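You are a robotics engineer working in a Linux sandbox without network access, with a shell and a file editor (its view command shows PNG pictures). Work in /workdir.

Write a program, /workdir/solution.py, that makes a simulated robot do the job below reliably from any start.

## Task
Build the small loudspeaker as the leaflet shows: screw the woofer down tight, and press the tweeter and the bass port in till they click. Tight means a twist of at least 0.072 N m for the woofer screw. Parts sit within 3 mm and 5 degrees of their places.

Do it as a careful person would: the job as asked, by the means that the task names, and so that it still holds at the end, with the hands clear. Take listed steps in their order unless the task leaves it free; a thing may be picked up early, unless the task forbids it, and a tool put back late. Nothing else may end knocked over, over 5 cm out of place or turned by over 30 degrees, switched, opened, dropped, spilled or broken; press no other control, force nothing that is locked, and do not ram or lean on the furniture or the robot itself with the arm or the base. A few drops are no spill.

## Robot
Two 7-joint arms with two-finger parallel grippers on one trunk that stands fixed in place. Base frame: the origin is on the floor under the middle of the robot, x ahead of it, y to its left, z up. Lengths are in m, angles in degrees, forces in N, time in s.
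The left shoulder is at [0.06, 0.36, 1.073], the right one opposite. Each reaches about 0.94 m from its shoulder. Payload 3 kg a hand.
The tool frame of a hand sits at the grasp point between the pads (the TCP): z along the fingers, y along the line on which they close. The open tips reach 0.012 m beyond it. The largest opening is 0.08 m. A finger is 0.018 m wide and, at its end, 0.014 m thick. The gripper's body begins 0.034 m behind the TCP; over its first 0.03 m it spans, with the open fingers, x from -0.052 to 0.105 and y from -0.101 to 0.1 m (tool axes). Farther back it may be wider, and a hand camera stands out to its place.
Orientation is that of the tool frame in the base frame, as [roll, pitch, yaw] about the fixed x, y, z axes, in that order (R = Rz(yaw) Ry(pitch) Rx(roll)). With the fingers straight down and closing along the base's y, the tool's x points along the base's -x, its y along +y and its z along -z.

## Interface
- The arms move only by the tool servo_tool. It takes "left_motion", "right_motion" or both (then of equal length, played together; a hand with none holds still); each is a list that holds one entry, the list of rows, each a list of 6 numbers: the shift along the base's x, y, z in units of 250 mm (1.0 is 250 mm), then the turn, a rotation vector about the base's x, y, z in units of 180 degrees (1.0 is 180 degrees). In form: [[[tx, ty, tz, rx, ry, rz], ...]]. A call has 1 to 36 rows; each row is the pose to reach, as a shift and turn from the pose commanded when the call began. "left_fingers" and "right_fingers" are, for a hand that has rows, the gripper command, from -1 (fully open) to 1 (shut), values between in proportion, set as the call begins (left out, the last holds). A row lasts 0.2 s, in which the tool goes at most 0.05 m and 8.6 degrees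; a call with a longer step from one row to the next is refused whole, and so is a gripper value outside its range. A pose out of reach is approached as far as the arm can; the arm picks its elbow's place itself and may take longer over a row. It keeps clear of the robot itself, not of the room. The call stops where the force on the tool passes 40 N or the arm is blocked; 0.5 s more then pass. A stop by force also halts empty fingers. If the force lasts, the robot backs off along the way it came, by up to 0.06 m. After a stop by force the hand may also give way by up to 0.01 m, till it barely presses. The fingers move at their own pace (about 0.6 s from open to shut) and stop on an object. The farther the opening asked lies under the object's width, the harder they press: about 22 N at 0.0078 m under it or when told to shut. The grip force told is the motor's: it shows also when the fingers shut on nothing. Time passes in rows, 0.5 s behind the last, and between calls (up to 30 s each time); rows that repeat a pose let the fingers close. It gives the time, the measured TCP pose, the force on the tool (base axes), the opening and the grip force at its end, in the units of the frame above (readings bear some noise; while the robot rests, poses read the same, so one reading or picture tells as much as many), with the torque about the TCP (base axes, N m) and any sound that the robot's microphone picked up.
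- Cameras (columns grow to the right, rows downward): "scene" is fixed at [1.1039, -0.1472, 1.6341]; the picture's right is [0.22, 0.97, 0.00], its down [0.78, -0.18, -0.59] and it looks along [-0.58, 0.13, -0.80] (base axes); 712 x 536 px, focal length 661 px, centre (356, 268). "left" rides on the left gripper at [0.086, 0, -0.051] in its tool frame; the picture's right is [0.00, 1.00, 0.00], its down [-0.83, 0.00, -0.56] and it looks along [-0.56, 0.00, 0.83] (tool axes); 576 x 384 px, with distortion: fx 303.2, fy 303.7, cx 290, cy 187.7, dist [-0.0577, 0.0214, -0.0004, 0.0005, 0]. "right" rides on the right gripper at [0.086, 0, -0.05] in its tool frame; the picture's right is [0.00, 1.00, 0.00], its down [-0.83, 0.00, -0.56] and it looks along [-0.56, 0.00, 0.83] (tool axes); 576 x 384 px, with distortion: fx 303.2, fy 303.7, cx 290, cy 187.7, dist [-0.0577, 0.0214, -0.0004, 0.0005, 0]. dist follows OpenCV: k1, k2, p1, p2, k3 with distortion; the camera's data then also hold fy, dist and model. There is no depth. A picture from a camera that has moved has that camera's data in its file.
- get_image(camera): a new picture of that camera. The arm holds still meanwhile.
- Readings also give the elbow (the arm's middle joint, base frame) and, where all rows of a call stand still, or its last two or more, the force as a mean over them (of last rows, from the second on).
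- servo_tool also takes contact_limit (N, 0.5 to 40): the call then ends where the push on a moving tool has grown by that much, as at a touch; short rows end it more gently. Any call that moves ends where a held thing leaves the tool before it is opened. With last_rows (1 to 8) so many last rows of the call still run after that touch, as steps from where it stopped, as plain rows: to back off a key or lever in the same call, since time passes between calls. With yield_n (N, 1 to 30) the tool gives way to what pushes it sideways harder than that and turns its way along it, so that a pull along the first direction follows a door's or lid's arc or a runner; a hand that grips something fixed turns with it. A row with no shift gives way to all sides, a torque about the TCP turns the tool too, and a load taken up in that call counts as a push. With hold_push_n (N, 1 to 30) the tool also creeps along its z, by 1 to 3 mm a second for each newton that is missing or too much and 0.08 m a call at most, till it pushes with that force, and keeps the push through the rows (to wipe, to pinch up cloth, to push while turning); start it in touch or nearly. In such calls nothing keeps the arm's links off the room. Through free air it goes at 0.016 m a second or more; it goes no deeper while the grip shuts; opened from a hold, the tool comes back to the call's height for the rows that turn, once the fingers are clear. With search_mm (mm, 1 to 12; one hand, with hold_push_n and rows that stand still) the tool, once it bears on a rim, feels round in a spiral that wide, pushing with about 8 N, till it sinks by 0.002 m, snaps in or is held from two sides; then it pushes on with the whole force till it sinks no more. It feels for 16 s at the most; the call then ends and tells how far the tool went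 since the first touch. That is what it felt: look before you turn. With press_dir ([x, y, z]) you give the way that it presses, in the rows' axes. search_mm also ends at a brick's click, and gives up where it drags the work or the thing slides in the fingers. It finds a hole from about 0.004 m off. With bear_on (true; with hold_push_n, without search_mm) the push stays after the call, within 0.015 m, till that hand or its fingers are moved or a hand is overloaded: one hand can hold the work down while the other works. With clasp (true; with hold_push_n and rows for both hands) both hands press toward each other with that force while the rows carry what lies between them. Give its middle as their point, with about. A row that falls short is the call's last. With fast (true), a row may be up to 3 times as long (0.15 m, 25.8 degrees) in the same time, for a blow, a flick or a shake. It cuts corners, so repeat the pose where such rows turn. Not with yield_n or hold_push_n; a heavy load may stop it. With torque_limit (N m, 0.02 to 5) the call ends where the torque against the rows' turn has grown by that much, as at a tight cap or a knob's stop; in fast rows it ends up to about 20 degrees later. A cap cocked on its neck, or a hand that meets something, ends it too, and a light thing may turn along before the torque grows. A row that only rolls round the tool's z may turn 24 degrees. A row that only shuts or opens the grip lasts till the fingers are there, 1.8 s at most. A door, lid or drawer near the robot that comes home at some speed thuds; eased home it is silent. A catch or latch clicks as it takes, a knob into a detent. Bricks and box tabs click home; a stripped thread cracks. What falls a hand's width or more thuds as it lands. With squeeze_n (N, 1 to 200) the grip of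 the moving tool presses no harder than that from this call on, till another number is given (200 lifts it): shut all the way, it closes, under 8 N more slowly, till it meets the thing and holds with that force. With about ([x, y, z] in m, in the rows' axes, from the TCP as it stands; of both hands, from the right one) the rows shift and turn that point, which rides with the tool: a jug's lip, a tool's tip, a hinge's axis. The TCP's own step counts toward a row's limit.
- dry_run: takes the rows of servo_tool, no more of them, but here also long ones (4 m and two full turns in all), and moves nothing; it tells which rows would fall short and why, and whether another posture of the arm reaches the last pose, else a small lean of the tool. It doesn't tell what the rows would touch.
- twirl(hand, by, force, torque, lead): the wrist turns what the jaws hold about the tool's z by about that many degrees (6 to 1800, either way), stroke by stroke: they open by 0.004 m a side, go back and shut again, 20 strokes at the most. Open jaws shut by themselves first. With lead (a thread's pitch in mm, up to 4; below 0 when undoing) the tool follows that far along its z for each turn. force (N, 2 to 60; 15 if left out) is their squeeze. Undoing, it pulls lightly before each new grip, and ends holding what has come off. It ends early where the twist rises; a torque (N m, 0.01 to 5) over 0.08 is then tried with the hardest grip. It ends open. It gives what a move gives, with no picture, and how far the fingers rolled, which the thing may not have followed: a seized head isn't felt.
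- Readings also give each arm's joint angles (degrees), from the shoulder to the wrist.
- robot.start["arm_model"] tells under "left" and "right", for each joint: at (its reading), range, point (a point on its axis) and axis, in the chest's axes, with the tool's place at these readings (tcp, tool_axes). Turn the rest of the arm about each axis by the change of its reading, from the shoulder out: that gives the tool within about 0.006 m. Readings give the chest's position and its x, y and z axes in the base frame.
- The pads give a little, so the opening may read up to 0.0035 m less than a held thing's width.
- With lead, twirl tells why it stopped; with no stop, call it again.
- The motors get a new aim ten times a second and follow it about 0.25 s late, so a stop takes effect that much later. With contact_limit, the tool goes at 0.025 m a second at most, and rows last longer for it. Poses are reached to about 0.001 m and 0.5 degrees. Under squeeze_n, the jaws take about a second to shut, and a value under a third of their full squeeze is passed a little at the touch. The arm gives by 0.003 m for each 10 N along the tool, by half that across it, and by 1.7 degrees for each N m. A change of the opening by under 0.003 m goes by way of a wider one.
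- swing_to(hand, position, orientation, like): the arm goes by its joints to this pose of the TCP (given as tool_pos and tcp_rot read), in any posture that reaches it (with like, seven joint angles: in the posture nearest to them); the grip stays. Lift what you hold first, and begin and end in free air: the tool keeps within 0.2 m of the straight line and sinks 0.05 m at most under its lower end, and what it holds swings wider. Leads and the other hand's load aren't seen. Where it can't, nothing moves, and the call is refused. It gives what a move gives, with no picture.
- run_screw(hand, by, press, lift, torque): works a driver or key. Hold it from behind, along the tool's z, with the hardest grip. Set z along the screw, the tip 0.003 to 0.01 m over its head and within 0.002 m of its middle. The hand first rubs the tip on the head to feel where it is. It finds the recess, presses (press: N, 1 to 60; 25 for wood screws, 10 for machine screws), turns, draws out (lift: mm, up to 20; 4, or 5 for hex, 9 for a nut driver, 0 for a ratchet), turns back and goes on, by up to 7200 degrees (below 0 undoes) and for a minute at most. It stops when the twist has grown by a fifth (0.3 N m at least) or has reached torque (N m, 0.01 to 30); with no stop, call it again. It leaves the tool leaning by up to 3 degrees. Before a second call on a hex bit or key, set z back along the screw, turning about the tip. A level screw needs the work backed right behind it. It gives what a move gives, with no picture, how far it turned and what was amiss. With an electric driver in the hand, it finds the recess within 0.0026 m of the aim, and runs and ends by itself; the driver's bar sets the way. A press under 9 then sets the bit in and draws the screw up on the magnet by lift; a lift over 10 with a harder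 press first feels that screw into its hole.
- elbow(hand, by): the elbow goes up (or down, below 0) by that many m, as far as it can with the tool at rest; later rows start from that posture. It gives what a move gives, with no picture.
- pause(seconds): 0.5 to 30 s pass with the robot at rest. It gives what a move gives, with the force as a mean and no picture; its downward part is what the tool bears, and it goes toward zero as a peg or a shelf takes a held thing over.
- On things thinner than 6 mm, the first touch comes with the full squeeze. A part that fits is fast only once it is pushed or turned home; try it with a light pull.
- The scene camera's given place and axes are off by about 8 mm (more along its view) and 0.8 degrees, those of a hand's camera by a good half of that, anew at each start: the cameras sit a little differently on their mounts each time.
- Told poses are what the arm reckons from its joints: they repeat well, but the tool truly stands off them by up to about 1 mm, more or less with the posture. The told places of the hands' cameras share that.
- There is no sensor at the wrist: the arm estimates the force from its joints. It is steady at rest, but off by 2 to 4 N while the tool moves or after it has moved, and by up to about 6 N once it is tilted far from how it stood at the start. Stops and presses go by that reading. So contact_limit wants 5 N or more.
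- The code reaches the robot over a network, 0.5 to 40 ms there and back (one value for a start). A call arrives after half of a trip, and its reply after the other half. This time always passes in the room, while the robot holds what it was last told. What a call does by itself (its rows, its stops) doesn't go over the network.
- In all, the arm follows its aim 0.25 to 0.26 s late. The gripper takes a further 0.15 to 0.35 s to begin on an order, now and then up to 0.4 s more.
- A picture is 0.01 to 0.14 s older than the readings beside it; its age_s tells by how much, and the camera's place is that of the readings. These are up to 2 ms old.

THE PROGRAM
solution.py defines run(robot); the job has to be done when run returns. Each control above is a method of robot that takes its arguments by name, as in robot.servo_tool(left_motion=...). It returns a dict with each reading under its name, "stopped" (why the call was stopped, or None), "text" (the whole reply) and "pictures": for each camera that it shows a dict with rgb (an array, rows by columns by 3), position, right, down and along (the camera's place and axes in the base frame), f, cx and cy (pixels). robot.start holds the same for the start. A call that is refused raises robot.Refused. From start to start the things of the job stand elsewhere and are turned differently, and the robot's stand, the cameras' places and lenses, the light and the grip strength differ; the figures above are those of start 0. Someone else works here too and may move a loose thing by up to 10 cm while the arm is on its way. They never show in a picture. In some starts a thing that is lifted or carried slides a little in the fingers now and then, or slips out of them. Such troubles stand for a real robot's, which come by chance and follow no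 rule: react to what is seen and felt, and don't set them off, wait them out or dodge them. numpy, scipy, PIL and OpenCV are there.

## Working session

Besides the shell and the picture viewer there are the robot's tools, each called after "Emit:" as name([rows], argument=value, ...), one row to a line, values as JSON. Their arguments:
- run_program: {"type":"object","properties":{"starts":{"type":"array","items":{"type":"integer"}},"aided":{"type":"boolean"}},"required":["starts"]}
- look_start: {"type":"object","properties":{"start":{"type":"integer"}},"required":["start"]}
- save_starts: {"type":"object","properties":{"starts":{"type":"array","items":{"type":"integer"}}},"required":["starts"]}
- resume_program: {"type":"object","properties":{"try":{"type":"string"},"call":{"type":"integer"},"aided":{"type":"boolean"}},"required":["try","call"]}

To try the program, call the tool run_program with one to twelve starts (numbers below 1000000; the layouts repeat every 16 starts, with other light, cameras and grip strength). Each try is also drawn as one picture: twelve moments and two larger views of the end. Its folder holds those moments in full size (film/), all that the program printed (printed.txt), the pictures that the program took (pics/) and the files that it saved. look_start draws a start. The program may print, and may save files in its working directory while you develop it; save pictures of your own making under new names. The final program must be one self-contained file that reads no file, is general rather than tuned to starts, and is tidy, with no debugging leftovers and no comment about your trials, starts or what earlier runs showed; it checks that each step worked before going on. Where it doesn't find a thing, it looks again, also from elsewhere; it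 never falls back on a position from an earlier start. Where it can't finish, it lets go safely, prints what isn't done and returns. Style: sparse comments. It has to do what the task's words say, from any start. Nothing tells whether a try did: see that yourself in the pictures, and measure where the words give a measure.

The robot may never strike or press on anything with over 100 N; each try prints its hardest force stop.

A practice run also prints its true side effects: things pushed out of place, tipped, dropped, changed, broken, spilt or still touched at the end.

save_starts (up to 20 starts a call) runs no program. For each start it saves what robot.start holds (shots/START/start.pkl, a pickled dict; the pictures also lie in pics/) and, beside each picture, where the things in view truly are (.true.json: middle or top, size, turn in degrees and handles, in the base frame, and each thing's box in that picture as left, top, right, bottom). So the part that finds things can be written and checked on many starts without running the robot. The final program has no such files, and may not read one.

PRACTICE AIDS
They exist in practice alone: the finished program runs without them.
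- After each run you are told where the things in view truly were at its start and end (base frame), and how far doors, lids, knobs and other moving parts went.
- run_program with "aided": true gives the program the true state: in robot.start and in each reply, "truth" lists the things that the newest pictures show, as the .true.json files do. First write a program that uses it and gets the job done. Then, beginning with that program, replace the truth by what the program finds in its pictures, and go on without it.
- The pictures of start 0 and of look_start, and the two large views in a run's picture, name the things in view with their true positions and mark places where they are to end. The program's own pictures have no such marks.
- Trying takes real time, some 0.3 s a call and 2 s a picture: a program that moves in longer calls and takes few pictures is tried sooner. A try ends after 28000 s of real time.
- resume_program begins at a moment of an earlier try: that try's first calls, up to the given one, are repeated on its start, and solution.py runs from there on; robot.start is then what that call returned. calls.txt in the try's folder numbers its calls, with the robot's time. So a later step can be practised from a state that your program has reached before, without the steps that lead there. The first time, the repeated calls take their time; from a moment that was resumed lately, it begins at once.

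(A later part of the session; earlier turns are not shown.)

Emit:
run_program(starts=[5,2,9], aided=true)

```text
start 5: the program ran to its end; ended at 706 s after 374 calls; force stops 0; side effects: none; picture: runs/039_start5/film.png
truly, at the start (base frame, m): loudspeaker cabinet middle [0.555, 0.095, 0.78], turned 1.0 degrees; woofer middle [0.4, 0.014, 0.753], turned 36.0 degrees; woofer screw middle [0.789, 0.166, 0.74], turned 147.0 degrees; woofer screw middle [0.469, 0.103, 0.74], turned -138.0 degrees; woofer screw middle [0.664, 0.109, 0.74], turned 28.0 degrees; woofer screw middle [0.552, 0.251, 0.74], turned -162.0 degrees; tweeter middle [0.439, 0.205, 0.742], turned -2.0 degrees; bass port middle [0.418, 0.106, 0.762], turned -75.0 degrees; loudspeaker leaflet middle [0.577, 0.401, 0.863], turned 5.0 degrees; electric cross screwdriver middle [0.689, 0.186, 0.889], turned -16.0 degrees; way bar (green end pushed in: it drives in; red: o middle [0.688, 0.182, 0.838], slid to 0.005 (shut -0.005, open 0.005); cross screwdriver middle [0.737, -0.004, 0.745], turned 6.0 degrees; electric cross screwdriver shaft middle [0.689, 0.187, 0.785], turned to -0.0 degrees (shut 0.0, open 360.0); yellow screwdriver block middle [0.69, 0.187, 0.765], turned -16.0 degrees; driver valve middle [0.899, 0.008, 0.786], turned -115.0 degrees; woofer screw block middle [0.715, 0.073, 0.742], turned 0.0 degrees
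truly, at the end (base frame, m): loudspeaker cabinet middle [0.555, 0.093, 0.78], turned 0.0 degrees; woofer middle [0.555, 0.094, 0.819], turned 1.0 degrees; woofer screw middle [0.586, 0.063, 0.827], turned 94.0 degrees; woofer screw middle [0.524, 0.062, 0.827], turned 144.0 degrees; woofer screw middle [0.524, 0.124, 0.827], turned 128.0 degrees; woofer screw middle [0.586, 0.125, 0.827], turned -111.0 degrees; tweeter middle [0.555, 0.16, 0.827], turned 27.0 degrees; bass port middle [0.444, 0.059, 0.746], turned -64.0 degrees
truly, parts that move: way bar (green end pushed in: it drives in; red: o slides from -5 (shut) to 5 (open) mm: 5 at the start, 5 to 5 on the way, 5 at the end; electric cross screwdriver shaft turns from 0 (shut) to 360 (open) degrees: -0 at the start, -10048.7 to -0 on the way, -10048.7 at the end
Setback: Trouble('the port is not where it was seen') call 324 pic 60 ['fit', 'fetch', 'take', 'grasp', 'locate']
Setback: Trouble('the cabinet is not in sight') call 345 pic 69 ['look_round', 'map_large', 'find_cabinet']
Setback: NoWay('no room to take the port') call 373 pic 80 ['fit', 'fetch']
Not done: set the bass port in; press the bass port home.
calls 374 t 706.4

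start 2: the program ran to its end; ended at 140 s after 64 calls; force stops 0; side effects: none; picture: runs/039_start2/film.png
truly, at the start (base frame, m): loudspeaker cabinet middle [0.555, -0.012, 0.78], turned 0.0 degrees; woofer middle [0.407, 0.024, 0.753], turned -15.0 degrees; woofer screw middle [0.602, -0.134, 0.74], turned -101.0 degrees; woofer screw middle [0.513, 0.121, 0.74], turned -165.0 degrees; woofer screw middle [0.64, 0.066, 0.74], turned 26.0 degrees; woofer screw middle [0.809, -0.039, 0.74], turned 111.0 degrees; tweeter middle [0.415, 0.197, 0.742], turned -67.0 degrees; bass port middle [0.458, -0.108, 0.762], turned -94.0 degrees; electric cross screwdriver middle [0.659, 0.146, 0.889], turned -7.0 degrees; loudspeaker leaflet middle [0.567, 0.363, 0.863], turned 4.0 degrees; way bar (green end pushed in: it drives in; red: o middle [0.658, 0.141, 0.838], slid to 0.005 (shut -0.005, open 0.005); electric cross screwdriver shaft middle [0.659, 0.147, 0.785], turned to -0.0 degrees (shut 0.0, open 360.0); yellow screwdriver block middle [0.659, 0.147, 0.765], turned -7.0 degrees; cross screwdriver middle [0.733, -0.095, 0.745], turned -6.0 degrees; woofer screw block middle [0.715, -0.027, 0.742], turned 0.0 degrees; driver valve middle [0.899, -0.092, 0.786], turned -115.0 degrees
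truly, at the end (base frame, m): loudspeaker cabinet middle [0.555, -0.012, 0.78], turned 0.0 degrees; woofer middle [0.407, 0.024, 0.753], turned -15.0 degrees; woofer screw middle [0.602, -0.134, 0.74], turned -101.0 degrees; woofer screw middle [0.64, 0.066, 0.74], turned 26.0 degrees; woofer screw middle [0.809, -0.039, 0.74], turned 111.0 degrees; tweeter middle [0.415, 0.197, 0.742], turned -67.0 degrees; bass port middle [0.458, -0.108, 0.762], turned -94.0 degrees; loudspeaker leaflet middle [0.567, 0.363, 0.863], turned 4.0 degrees; electric cross screwdriver middle [0.659, 0.146, 0.889], turned -7.0 degrees; way bar (green end pushed in: it drives in; red: o middle [0.658, 0.141, 0.838], slid to 0.005 (shut -0.005, open 0.005); electric cross screwdriver shaft middle [0.659, 0.147, 0.785], turned to -0.0 degrees (shut 0.0, open 360.0); yellow screwdriver block middle [0.659, 0.147, 0.765], turned -7.0 degrees
truly, parts that move: way bar (green end pushed in: it drives in; red: o slides from -5 (shut) to 5 (open) mm: 5 at the start, 5 to 5 on the way, 5 at the end; electric cross screwdriver shaft turns from 0 (shut) to 360 (open) degrees: -0 at the start, -0 to -0 on the way, -0 at the end
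  call 61 move<park<travel<close_views<l ['left hand out of reach, approached as far as the arm can: row 5 (row 5: joint 5, 6 at its ']
Setback: Trouble('the left arm fell short') call 61 pic 23 ['look_round', 'close_views', 'view_among', 'travel', 'park', 'go', 'move']
  call 62 move<park<travel<view_about<su ['left hand out of reach, approached as far as the arm can: row 1 (row 1: joint 5, 6 at its ']
Setback: Trouble('the left arm fell short') call 62 pic 23 ['look_round', 'survey', 'view_about', 'view_among', 'travel', 'park', 'go', 'move']
  call 63 move<park<travel<view_about<su ['left hand out of reach, approached as far as the arm can: row 1 (row 1: joint 5, 6 at its ']
Setback: Trouble('the left arm fell short') call 63 pic 23 ['look_round', 'survey', 'view_about', 'view_among', 'travel', 'park', 'go', 'move']
  call 64 move<park ['left hand out of reach, approached as far as the arm can: row 1 (row 1: joint 5, 6 at its ']
Setback: Trouble('the left arm fell short') call 64 pic 23 ['go', 'move']
Not done: set the woofer in; put the screws in; drive the screws; check the screws; set the tweeter in; press the tweeter home; set the bass port in; press the bass port home.
calls 64 t 140.0

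start 9: the program ran to its end; ended at 345 s after 181 calls; force stops 0; side effects: none; picture: runs/039_start9/film.png
truly, at the start (base frame, m): loudspeaker cabinet middle [0.562, -0.002, 0.78], turned 3.0 degrees; woofer middle [0.404, 0.03, 0.753], turned -102.0 degrees; woofer screw middle [0.545, 0.124, 0.74], turned -96.0 degrees; woofer screw middle [0.839, 0.025, 0.74], turned -143.0 degrees; woofer screw middle [0.482, 0.031, 0.74], turned 15.0 degrees; woofer screw middle [0.659, 0.009, 0.74], turned 57.0 degrees; tweeter middle [0.534, 0.17, 0.742], turned -98.0 degrees; bass port middle [0.412, -0.126, 0.762], turned 63.0 degrees; loudspeaker leaflet middle [0.578, 0.358, 0.863], turned 6.0 degrees; cross screwdriver middle [0.752, -0.105, 0.745], turned 1.0 degrees; electric cross screwdriver middle [0.707, 0.09, 0.889], turned 13.0 degrees; woofer screw block middle [0.715, -0.027, 0.742], turned 0.0 degrees; way bar (green end pushed in: it drives in; red: o middle [0.708, 0.086, 0.838], slid to 0.005 (shut -0.005, open 0.005); driver valve middle [0.899, -0.092, 0.786], turned -115.0 degrees; power valve middle [0.899, -0.012, 0.804], turned -130.0 degrees; electric cross screwdriver shaft middle [0.707, 0.091, 0.785], turned to -0.0 degrees (shut 0.0, open 360.0)
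truly, at the end (base frame, m): loudspeaker cabinet middle [0.489, -0.002, 0.78], turned 4.0 degrees; woofer middle [0.49, -0.002, 0.819], turned -86.0 degrees; woofer screw middle [0.456, 0.027, 0.832], turned 131.0 degrees; woofer screw middle [0.839, 0.025, 0.74], turned -143.0 degrees; woofer screw middle [0.522, -0.031, 0.832], turned 153.0 degrees; woofer screw middle [0.518, 0.031, 0.832], turned -179.0 degrees; tweeter middle [0.534, 0.17, 0.742], turned -98.0 degrees; bass port middle [0.412, -0.126, 0.762], turned 63.0 degrees; loudspeaker leaflet middle [0.578, 0.358, 0.863], turned 6.0 degrees; electric cross screwdriver middle [0.707, 0.09, 0.889], turned 13.0 degrees
truly, parts that move: way bar (green end pushed in: it drives in; red: o slides from -5 (shut) to 5 (open) mm: 5 at the start, 5 to 5 on the way, 5 at the end; electric cross screwdriver shaft turns from 0 (shut) to 360 (open) degrees: -0 at the start, -0 to -0 on the way, -0 at the end
Setback: Trouble('the screw is not in sight') call 147 pic 34 ['fit', 'fetch', 'one']
  call 179 move<park<travel<close_views<l ['left hand out of reach, approached as far as the arm can: row 6 (row 6: joint 5, 6 at its ']
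Setback: Trouble('the left arm fell short') call 179 pic 47 ['look_round', 'close_views', 'view_among', 'travel', 'park', 'go', 'move']
  call 180 move<park<travel<view_about<su ['left hand out of reach, approached as far as the arm can: row 1 (row 1: joint 5, 6 at its ']
Setback: Trouble('the left arm fell short') call 180 pic 47 ['look_round', 'survey', 'view_about', 'view_among', 'travel', 'park', 'go', 'move']
  call 181 move<park ['left hand out of reach, approached as far as the arm can: row 1 (row 1: joint 5, 6 at its ']
Setback: Trouble('the left arm fell short') call 181 pic 47 ['go', 'move']
Not done: put the screws in; put the cabinet back; drive the screws; check the screws; set the tweeter in; press the tweeter home; set the bass port in; press the bass port home.
calls 181 t 344.6
```

```bash
cd /workdir && ls && wc -l src/*.py && cat mk.sh && cat src/a_geometry.py
```

```text
__pycache__
dev
mk.sh
pics
runs
shots
solution.py
src
src_old_aided
start0
tab.py
  238 src/a_geometry.py
  142 src/b_planning.py
  122 src/d1_looks.py
  223 src/d2_fitting.py
  148 src/d3_search.py
  183 src/d4_bench.py
  169 src/e_arm.py
  598 src/f_job.py
 1823 total
#!/bin/bash
cd /workdir
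case $1 in
 dev) cat src/*.py dev/harness.py $2 > solution.py;;
 final) cat src/*.py > solution.py;;
esac
python -m py_compile solution.py && wc -l solution.py
"""Builds the small loudspeaker: woofer, its four screws, tweeter and bass port."""
import itertools
from contextlib import suppress
from dataclasses import dataclass, field, replace

import cv2
import numpy as np
from scipy.optimize import least_squares
from scipy.spatial.transform import Rotation

MM = 0.001
UP = np.array([0.0, 0.0, 1.0])
DOWN = np.diag([-1.0, 1.0, -1.0])
TABLE = 0.73


class Trouble(Exception):
    """A step that did not work."""


class NoWay(Trouble):
    """A move for which there is no room or reach."""


# ---------------------------------------------------------------- shapes

def turn(yaw=0.0, pitch=0.0, roll=0.0):
    return Rotation.from_euler('ZYX', [yaw, pitch, roll], degrees=True).as_matrix()


def axes(pose):
    """Tool axes of poses given as x, y, z, yaw, pitch, roll; all angles nil is straight down."""
    return Rotation.from_euler('ZYX', np.asarray(pose)[..., 3:], degrees=True).as_matrix() @ DOWN


def turn_between(a, b):
    """The rotation vector, in degrees, that takes the axes a to the axes b."""
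    return Rotation.from_matrix(b @ a.T).as_rotvec(degrees=True)


def shifted(pose, by):
    return pose + np.concatenate([by, np.zeros(np.shape(by))], -1)


def grid(*ranges):
    return np.array(list(itertools.product(*ranges)), float)


def length(v):
    return np.linalg.norm(v, axis=-1)


@dataclass
class Solid:
    """An upright box or cylinder in a thing's frame."""
    middle: np.ndarray
    half: np.ndarray
    round: bool

    def distance(self, points):
        x, y, z = np.abs(points - self.middle).T
        q = [np.hypot(x, y) - self.half[0]] if self.round else [x - self.half[0], y - self.half[1]]
        q = np.array(q + [z - self.half[2]])
        return np.sqrt((np.maximum(q, 0) ** 2).sum(0)) + np.minimum(q.max(0), 0)

    def rim(self):
        a, b = (np.linspace(-h, h, int(h / 0.004) + 2) for h in self.half[:2])
        if self.round:
            angles = np.linspace(0, 2 * np.pi, 3 * len(a) + 2, endpoint=False)
            ring = self.half[0] * np.c_[np.cos(angles), np.sin(angles)]
        else:
            ring = np.vstack([grid(a, b[[0, -1]]), grid(a[[0, -1]], b)])
        return self.middle + np.c_[ring, np.zeros(len(ring))]

    def surface(self):
        heights = np.linspace(-1, 1, int(self.half[2] / 0.004) + 2) * self.half[2]
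        return np.vstack([self.rim() + UP * z for z in heights])


def box(x, y, low, high, at=(0, 0)):
    return Solid(np.array([*at, (low + high) / 2]) * MM, np.array([x, y, high - low]) * MM / 2, False)


def cylinder(across, low, high):
    return replace(box(across, across, low, high), round=True)


CORNERS = grid(*[(-1, 1)] * 3)
SOLIDS = {
    'cabinet': [box(110, 200, 0, 100)],
    'woofer': [cylinder(44, 0, 16), cylinder(50, 16, 34), box(74, 74, 34, 37), cylinder(58, 37, 46)],
    'tweeter': [cylinder(29.6, 0, 15), cylinder(42, 15, 25.5)],
    'port': [cylinder(25.2, 0, 60), cylinder(36, 60, 65)],
    'screw': [cylinder(4.8, 0, 16), cylinder(8.5, 16, 20)],
    'driver': [cylinder(6, 0, 90), cylinder(28, 90, 115), box(8, 62, 98, 107), box(42, 42, 115, 220)],
    'stand': [box(105, 70, 0, 70)],
    'block': [box(144, 36, 0, 24)],
    'hand driver': [cylinder(33, 0, 103), cylinder(8, 103, 204)],
    'rack': [box(118, 210, 0, 28), box(118, 206, 28, 140)],
    'leaflet': [box(428, 314, -200, 3, (0, 157))],
    'finger': [box(22, 17, -10, 13, (0, 7.5)), box(24, 28, -45, -6, (0, 18))],
    'table': [box(1400, 2000, -60, 0)],
    'wall': [box(4000, 1000, -1000, 1000, (0, 500))],
}


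@dataclass(eq=False)
class Thing:
    kind: str
    p: np.ndarray
    R: np.ndarray = field(default_factory=turn)

    def world(self, points):
        return np.asarray(points) @ self.R.T + self.p

    def distance(self, points):
        local = (points - self.p) @ self.R
        return np.min([solid.distance(local) for solid in SOLIDS[self.kind]], 0)

    def surface(self):
        return self.world(np.vstack([solid.surface() for solid in SOLIDS[self.kind]]))

    def outline(self):
        """Points round its footprint, a little above the table, as balls."""
        points = self.world(np.vstack([solid.rim() for solid in SOLIDS[self.kind]]))
        return as_balls(points * [1, 1, 0] + UP * (TABLE + 0.012))

    def bounds(self):
        corners = self.world(np.vstack([s.middle + CORNERS * s.half for s in SOLIDS[self.kind]]))
        return corners.min(0), corners.max(0)

    def within(self, p, R):
        """The same thing, told in the frame p, R."""
        return Thing(self.kind, (self.p - p) @ R, R.T @ self.R)

    def carried(self, p, R):
        return Thing(self.kind, R @ self.p + p, R @ self.R)

    @property
    def yaw(self):
        return np.degrees(np.arctan2(self.R[1, 0], self.R[0, 0]))

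    @property
    def tilt(self):
        return np.degrees(np.arccos(np.clip(self.R[2, 2], -1, 1)))

    @property
    def upright(self):
        return self.tilt < 15


def clearance(balls, things, far=0.02):
    """Least gap between sets of balls (..., n, 4) and the things."""
    flat = balls.reshape(-1, 4)
    x, y, z, r = np.ascontiguousarray(flat.T)
    reach = r + far
    gap = np.full(len(flat), far)
    for thing in things:
        low, high = thing.bounds()
        near = np.flatnonzero((z - reach < high[2]) & (x + reach > low[0]) & (x - reach < high[0])
                              & (y + reach > low[1]) & (y - reach < high[1]))
        if len(near):
            gap[near] = np.minimum(gap[near], thing.distance(flat[near, :3]) - r[near])
    return gap.reshape(balls.shape[:-1]).min(-1)


def as_balls(points, radius=0.0):
    return np.concatenate([points, np.broadcast_to(radius, points.shape[:-1])[..., None]], -1)


def posed(balls, poses):
    """Balls of the tool frame at each of the poses."""
    poses = np.atleast_2d(poses)
    return as_balls(balls[:, :3] @ axes(poses).transpose(0, 2, 1) + poses[:, None, :3], balls[:, 3])


def hand_balls(opening):
    w = opening / 2 / MM
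    rods = [((6, w + 3, 9), (6, w + 3, -3), 3), ((6, w + 11, 9), (6, w + 11, -3), 3),
            ((5, w + 12, -8), (5, w + 20, -24), 6), ((5, w + 20, -24), (5, w + 20, -32), 6),
            ((12, 4, -43), (12, 94, -43), 8), ((12, 92, -50), (15, 92, -106), 11)]
    rods = [(np.multiply(a, s), np.multiply(b, s), r) for a, b, r in rods
            for s in itertools.product((-1, 1), (-1, 1), (1,))]
    rods += [((0, -78, -62), (0, 78, -62), 25), ((0, -76, -92), (0, 76, -92), 28),
             ((0, 0, -140), (0, 0, -220), 52), ((0, -70, -132), (0, 70, -132), 25),
             ((30, 0, -84), (80, 0, -70), 12)]
    for y in (-9, 9):
        rods += [((-44, y, -54), (-44, y, -80), 8), ((-44, y, -54), (-26, y, -54), 8),
                 ((80, y, -64), (94, y, -54), 7), ((94, y, -54), (105, y, -70), 7)]
    balls = []
    for a, b, r in rods:
        count = int(length(np.subtract(a, b)) / max(r * 0.8, 4)) + 2
        balls.append(as_balls(np.linspace(a, b, count), r))
    return np.vstack(balls) * MM


# ---------------------------------------------------------------- kinematics

class Chain:
    def __init__(self, model, chest):
        self.rest = np.radians(model['at'])
        self.limits = np.radians(model['range']) + np.radians([4, -4])
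        self.limits[[3, 5], 0] = np.radians([38, 9])
        self.points = np.array(model['point']) + chest
        self.axes = np.array(model['axis']) / length(model['axis'])[:, None]
        self.tcp = np.array(model['tcp']) + chest
        self.R = np.array(model['tool_axes']).T

    def forward(self, q):
        R, t = np.tile(np.eye(3), (len(q), 1, 1)), np.zeros((len(q), 3))
        points, hinges = [], []
        for j, (point, axis) in enumerate(zip(self.points, self.axes)):
            points.append(R @ point + t)
            hinges.append(R @ axis)
            R = R @ Rotation.from_rotvec(np.outer(q[:, j] - self.rest[j], axis)).as_matrix()
            t = points[-1] - R @ point
        return R @ self.tcp + t, R @ self.R, np.stack(points, 1), np.stack(hinges, 1)

    def solve(self, poses, q, pose):
        """Joints that the arm takes on its way from q at pose to each of the poses, and which it reaches."""
        q = np.tile(q, (len(poses), 1))
        for share in np.minimum(np.arange(1, 25) / 14, 1):
            aim = pose + (poses - pose) * share
            p, R, points, hinges = self.forward(q)
            error = np.c_[aim[:, :3] - p, 0.3 * Rotation.from_matrix(axes(aim) @ R.transpose(0, 2, 1)).as_rotvec()]
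            J = np.concatenate([np.cross(hinges, p[:, None] - points), 0.3 * hinges], 2)
            step = (J @ np.linalg.solve(J.transpose(0, 2, 1) @ J + 3e-4 * np.eye(6), error[..., None]))[..., 0]
            step *= np.minimum(1, 0.5 / np.abs(step).max(1).clip(1e-9))[:, None]
            q = np.clip(q + step, *self.limits.T)
        return q, length(error) < 0.7 * MM

    def balls(self, q):
        _, _, points, hinges = self.forward(q)
        wrist, side = points[:, 5], -np.sign(self.points[0, 1]) * hinges[:, 5]
        back = hinges[:, 4] * np.sign((hinges[:, 4] * (points[:, 3] - wrist)).sum(1))[:, None]
        spots = [(0, 0, 55), (50, 0, 55), (85, 0, 50), (90, 70, 45), (70, 140, 45), (20, 210, 65), (0, 280, 65)]
        centres = [wrist + (a * side + b * back) * MM for a, b, _ in spots] + [points[:, 3], points[:, 2]]
        return as_balls(np.stack(centres, 1), np.array([r for *_, r in spots] + [85, 85]) * MM)
```

```bash
cd /workdir && cat src/b_planning.py src/e_arm.py
```

```text
# ---------------------------------------------------------------- planning

@dataclass
class Grip:
    """Where the fingers take a kind of thing (mm) and how far the hand may lean (degrees)."""
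    point: tuple
    width: float
    opening: float
    depths: tuple
    pitch: float
    skew: float
    across: tuple = ()
    along: tuple = (0,)


GRIPS = {
    'woofer': Grip((0, 0, 42), 58, 76, (8.5,), 0, 0),
    'tweeter': Grip((0, 0, 20), 42, 58, (6,), 30, 0),
    'port': Grip((0, 0, 62), 36, 50, (3,), 30, 0),
    'screw': Grip((0, 0, 18), 8.5, 19, (5.5, 8), 50, 24, (), (0, -3.5, 3.5)),
    'driver': Grip((0, 0, 194), 42, 64, (0,), 0, 0, (0, 90)),
    'cabinet': Grip((0, 89.7, 94), 20.5, 30, (3,), 20, 0, (0,)),
}
SIDE_GRIPS = {
    'woofer': Grip((0, 0, 42), 58, 76, (8.5, 10), 50, 0, (0,), (0, -3, 3)),
    'tweeter': Grip((0, 0, 20), 42, 58, (4, 7), 50, 0, (0,), (0, -3, 3)),
    'port': Grip((0, 0, 62), 36, 50, (3, 6), 50, 0, (0,), (0, -3, 3)),
    'screw': Grip((0, 0, 18), 8.5, 19, (9, 10), 30, 0, (0,), (0, -2.5, 2.5, -5, 5)),
    'driver': Grip((0, 0, 175), 42, 64, (0,), 45, 0, (0,)),
}
TAIL_GRIPS = {
    'woofer': Grip((0, 0, 8), 44, 62, (4,), 50, 0),
    'tweeter': Grip((0, 0, 5), 29.6, 46, (6,), 50, 0),
    'port': Grip((0, 0, 8), 25.2, 42, (3,), 50, 0),
    'screw': Grip((0, 0, 4), 4.8, 16, (6,), 50, 0),
}
SAFE = 4 * MM
HOVER = np.array([0, 0, 0.03])
EYE = np.array([0.086, 0.0, -0.05])


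def grip_for(thing):
    grips = GRIPS if thing.upright else SIDE_GRIPS if thing.tilt < 130 else TAIL_GRIPS
    if thing.kind not in grips:
        raise NoWay('the %s has fallen over' % thing.kind)
    return grips[thing.kind]


def effort(poses):
    return (poses[:, 4] / 40) ** 2 + (poses[:, 5] / 16) ** 2


def grasps(thing):
    """Poses from which the fingers can close on a thing, and what speaks against each."""
    grip = grip_for(thing)
    pitches = [p for p in range(-40, 51, 5) if abs(p) <= grip.pitch]
    rolls = [r for r in range(-24, 25, 8) if abs(r) <= grip.skew]
    yaws = [a + b for a in grip.across for b in (0, 180)] or range(0, 360, 10)
    heading = thing.yaw if thing.upright else np.degrees(np.arctan2(thing.R[1, 2], thing.R[0, 2]))
    along, depth, yaw, pitch, roll = grid(grip.along, grip.depths, np.add(yaws, heading), pitches, rolls).T
    poses = np.c_[np.tile(thing.world(np.array(grip.point) * MM), (len(yaw), 1)), yaw, pitch, roll]
    R = axes(poses)
    poses = shifted(poses, -(R[:, :, 0] * along[:, None] + R[:, :, 2] * depth[:, None]) * MM)
    costs = effort(poses) + 0.2 * (depth - grip.depths[0]) + np.abs(along) / max(*grip.along, 1)
    if thing.upright:
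        panel_hidden = thing.kind == 'driver' and np.abs(np.sin(np.radians(yaw - heading)))
        return poses, costs + 1.5 * panel_hidden + np.maximum(0, -pitch) / 60
    lean = np.degrees(np.arccos(np.clip(-R[:, :, 2] @ thing.R[:, 2], -1, 1)))
    fits = clearance(posed(hand_balls(grip.width * MM), poses), [thing]) > -MM
    return poses[fits], (costs + lean / 6)[fits]


def choose(arms, poses, costs, balls, things, table, watch=None, hover=HOVER, count=1):
    """The best of the poses that an arm reaches without touching anything: (arm, pose) pairs.

    The camera must see the point to watch when the hand hovers over the pose."""
    order = np.argsort(costs, kind='stable')
    found = []
    for start in range(0, len(order), 400):
        chunk = order[start:start + 400]
        if len(found) >= count and costs[chunk[0]] > found[count - 1][0]:
            break
        for sparse in (7, 1):
            placed = posed(balls[::sparse], poses[chunk])
            gap = np.minimum(clearance(placed, things, 0.012), clearance(placed, [table]) + 2.5 * MM)
            chunk, gap = chunk[gap >= SAFE], gap[gap >= SAFE]
            if not len(chunk):
                break
        if len(chunk) and watch is not None:
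            eyes = posed(as_balls(EYE[None]), shifted(poses[chunk], hover))[:, 0, :3]
            seen = clearance(as_balls(np.linspace(watch, eyes, 24, axis=1)), things) > 3 * MM
            chunk, gap = chunk[seen], gap[seen]
        for arm in arms if len(chunk) else ():
            own = arm.unwound(poses[chunk])
            strain = arm.strain(own, things + [table])
            total = costs[chunk] + (0.012 - gap) / (3 * MM) + strain + np.abs(own[:, 3] - arm.pose[3]) / 600
            found += [(t, arm, pose) for t, pose in zip(total, own) if np.isfinite(t)]
        found.sort(key=lambda entry: entry[0])
    return [entry[1:] for entry in found[:count]]


def between(a, b, step=0.01, degrees=4.0):
    count = int(max(length(b[:3] - a[:3]) / step, length(b[3:] - a[3:]) / degrees)) + 1
    return np.linspace(a, b, count + 1)[1:]


def route(arm, goal, balls, things):
    """Corners of the lowest free way to a pose: straight up, across, straight down."""
    start = arm.pose
    middle = (start + goal) / 2
    toward = arm.chain.points[0] - middle[:3]
    detours = [[], [shifted(middle, toward * [0.2, 0.2, 0]) * [1, 1, 1, 1, 0, 0]],
               [shifted(start, toward * [0.25, 0.25, 0])], [shifted(goal, toward * [0.25, 0.25, 0])]]
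    for detour in detours:
        for height in np.arange(min(start[2], goal[2]), 1.26, 0.015):
            corners = [np.r_[c[:2], max(c[2], height), c[3:]] for c in (start, *detour, goal)]
            way = np.vstack([between(a, b) for a, b in zip(corners, corners[1:])])
            if clearance(posed(balls, way), things).min() < 0.012:
                continue
            if np.isfinite(arm.strain(np.vstack([corners, way[::3]]), things)).all():
                return corners + [goal]
    raise NoWay('no free way for the %s arm' % arm.side)


def placings(held, pose, spot, yaws):
    """Tool poses that stand a held thing upright on a spot, turned to each of the yaws."""
    thing = held.carried(pose[:3], axes(pose))
    lean = np.cross(thing.R[:, 2], UP)
    level = Rotation.from_rotvec(lean / max(length(lean), 1e-9) * np.radians(thing.tilt)).as_matrix()
    upright = replace(thing, R=level @ thing.R)
    R = np.array([turn(yaw - upright.yaw) @ level @ axes(pose) for yaw in yaws])
    return np.c_[spot - R @ held.p, Rotation.from_matrix(R @ DOWN).as_euler('ZYX', degrees=True)]


def viewing(target, distance, yaw, pitch):
    """Tool poses that aim the hand's camera at a point from a distance."""
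    distance, yaw, pitch = np.broadcast_arrays(*np.atleast_1d(distance, yaw, pitch))
    poses = np.c_[np.broadcast_to(target, (len(yaw), 3)), yaw, pitch, 0 * yaw]
    offsets = EYE + np.outer(distance, [-0.56, 0, 0.83])
    return shifted(poses, -np.einsum('nij,nj->ni', axes(poses), offsets))


# ---------------------------------------------------------------- the arms

class Arm:
    def __init__(self, robot, side, readings):
        self.robot, self.side, self.readings = robot, side, readings
        self.sign = 1 if side == 'left' else -1
        self.chain = Chain(robot.start['arm_model'][side], np.array(robot.start['chest position']))
        self.mount = np.zeros(6)
        self.held = self.pinch = None
        self.clicks = 0

    def read(self, name):
        return np.array(self.readings['%s_%s' % (self.side, name)], float)

    @property
    def pose(self):
        R = Rotation.from_euler('xyz', self.read('tcp_rot'), degrees=True).as_matrix()
        angles = Rotation.from_matrix(R @ DOWN).as_euler('ZYX', degrees=True)
        return self.unwound(np.r_[self.read('tool_pos'), angles])

    @property
    def joints(self):
        return np.radians(self.read('joint angles'))

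    def unwound(self, poses):
        """The same poses with the yaw inside the wrist's range."""
        poses = np.array(poses, float)
        low = -180 - 85 * self.sign
        poses[..., 3] = (poses[..., 3] - low) % 360 + low
        return poses

    def strain(self, poses, things):
        """How awkward each pose is; infinite where it is out of reach or the arm would touch."""
        q, reached = self.chain.solve(poses, self.joints, self.pose)
        spare = np.degrees(np.minimum(q - self.chain.limits[:, 0], self.chain.limits[:, 1] - q)).min(1)
        bend = np.degrees(np.abs(q[:, 5]))
        gap = clearance(self.chain.balls(q), things, 0.03)
        cost = np.maximum(0, 12 - spare) / 8 + np.maximum(0, 20 - bend) / 8 + (0.03 - gap) / 0.015
        cost += (q[:, 2] / 0.9) ** 2 + np.maximum(0, 0.1 - self.sign * poses[:, 1]) * 2 + 0.3 * (self.sign > 0)
        return np.where(reached & (gap > SAFE), cost, np.inf)

    @property
    def opening(self):
        return float(self.read('grip_width'))

    @property
    def frame(self):
        pose = self.pose
        return pose[:3], axes(pose)

    @property
    def load(self):
        """What the hand holds, in the base frame."""
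        return self.held.carried(*self.frame)

    def balls(self):
        return np.vstack([hand_balls(self.opening)] + ([as_balls(self.held.surface())] if self.held else []))

    def servo(self, poses, opening=None, **options):
        start, poses = self.pose, np.atleast_2d(poses)
        turns = turn_between(axes(start), axes(poses)) / 180
        options[self.side + '_motion'] = [np.c_[(poses[:, :3] - start[:3]) / 0.25, turns].tolist()]
        if opening is not None:
            options[self.side + '_fingers'] = float(np.clip(1 - opening / 0.04, -1, 1))
        reply = self.robot.servo_tool(**options)
        self.readings.update(reply)
        self.clicks += 'snap' in reply['text']
        stopped = reply['stopped'] or ''
        if self.held and (self.opening < 0.8 * MM or 'left the tool' in stopped):
            kind, self.held = self.held.kind, None
            self.servo([self.pose] * 3, self.opening + 0.01)
            raise Trouble('the %s left the fingers' % kind)
        if 'was blocked' in stopped:
            raise Trouble('the %s arm was blocked' % self.side)
        return stopped

    def move(self, *corners, step=0.04, opening=None):
        rows, last = [], self.pose
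        for corner in corners:
            if length(corner - last) > 1e-4:
                rows += [*between(last, corner, step, 6.3), corner]
            last = corner
        rows = rows[:-1] or [last]
        for first in range(0, len(rows), 26):
            stopped = self.servo(rows[first:first + 26], opening)
            if stopped:
                raise Trouble('the %s arm was stopped: %s' % (self.side, stopped))
        if length(self.pose[:3] - last[:3]) > 6 * MM or length(turn_between(axes(self.pose), axes(last))) > 4:
            raise Trouble('the %s arm fell short' % self.side)

    def straighten(self):
        """Brings the elbow back over the shoulder."""
        if abs(self.joints[2]) > np.radians(10):
            plain = self.chain.solve(self.pose[None], np.radians([0, -10, 0, 110, 0, 80, 0]), self.pose)[0][0]
            with suppress(self.robot.Refused):
                self.readings.update(self.robot.swing_to(
                    hand=self.side, position=self.read('tool_pos').tolist(),
                    orientation=self.read('tcp_rot').tolist(), like=np.degrees(plain).tolist()))

    def rise(self, by, step=0.015):
        self.servo(between(self.pose, shifted(self.pose, UP * by), step))

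    def sink(self, spot, stages=3):
        """Brings the foot of the held thing down to a spot in steps, each taking up the last one's error."""
        for z in np.linspace(self.load.p[2], spot[2], stages + 1)[1:]:
            error = np.r_[spot[:2], z] - self.load.p
            if length(error[:2]) < 0.3 * MM:
                error[:2] = 0
            self.servo(between(self.pose, shifted(self.pose, error), 4 * MM))

    def feel(self, by, step=1.2 * MM, limit=7.0):
        """Shifts the hand downward until something is in the way; tells whether it got all the way."""
        goal = self.pose[:3] + by
        for _ in range(6):
            start = self.pose
            stopped = self.servo(between(start, shifted(start, by), max(step, length(by) / 34)), contact_limit=limit)
            by = UP * (goal[2] - self.pose[2])
            if -by[2] < (0.5 if stopped else 1.8) * MM:
                return True
            if not stopped or 'passed its limit' in stopped or start[2] - self.pose[2] < 0.4 * MM:
                break
        return False

    def fingers(self, opening):
        for _ in range(3):
            before = self.opening
            self.servo([self.pose] * 5, opening)
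            if abs(self.opening - opening) < MM or opening == 0 and self.read('grasp_force') > 12 \
                    and abs(self.opening - before) < 0.5 * MM:
                break

    def view(self, masked=False):
        """A new picture; masked leaves out the held thing like the fingers."""
        picture = self.robot.get_image(camera=self.side)['pictures'][self.side]
        p, R = self.frame
        fingers = [Thing('finger', p + R[:, 1] * side * self.opening / 2, R * [side, side, 1]) for side in (-1, 1)]
        return View(picture, self.mount, fingers + ([self.load] if masked and self.held else []))

    def see_gripped(self, view, others):
        """Finds how closing the fingers has moved a thing."""
        p, R = self.frame
        share, seen = refine(self.load, [view], others, spread_of(0.6, 0.4, 0.1, 0.7, 1, 2), (p + R @ self.pinch, R))
        if share > LIKELY:
            self.held = seen.within(p, R)

    def see_held(self, view, others):
        """Finds how a thing has slid in the fingers."""
        p, R = self.frame
        load, frame = self.load, (p + R @ self.pinch, R)
        step = np.degrees(0.6 * MM / max(length(self.held.p - self.pinch), 0.02))
        spread = spread_of(1, 0.5, 2, 2, 2, 1)
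        if load.kind == 'screw':
            shank_shows = length(np.cross(load.R[:, 2], view.eye - load.p)) > 0.3 * length(view.eye - load.p)
            fits = [refine(nudged(load, spread_of(0, 0, 0, roll, 0, 0), *frame), [view], others,
                           spread_of(0.4, 0.4, 1, 2 if shank_shows else 0.3, 0.8, 1), frame)
                    for roll in span(12 * shank_shows, 3)]
            fit = max(fits, key=lambda fit: fit[0] - 0.008 * length(turn_between(load.R, fit[1].R)))
        else:
            fit = track(load, [view], others, spread, changes_of(
                z=range(-2, 6), roll=span(4 * step, step), pitch=span(max(6 * step, 4), step)), frame)
        if fit[0] < {'screw': 0.3, 'driver': SURE}.get(load.kind, 0.55):
            changes = changes_of(x=span(4.5, 1.5), z=np.arange(-3, 13, 1.5), pitch=span(5, 2 * step))
            fit = best([fit] + [track(nudged(load, spread_of(0, 0, 0, 0, pitch, 0), *frame), [view], others,
                                      spread, changes, frame) for pitch in span(30, 10)], 0.1)
        if fit[0] < 0.22:
            raise Trouble('the %s does not show in the fingers' % self.held.kind)
        self.held = fit[1].within(p, R)
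```

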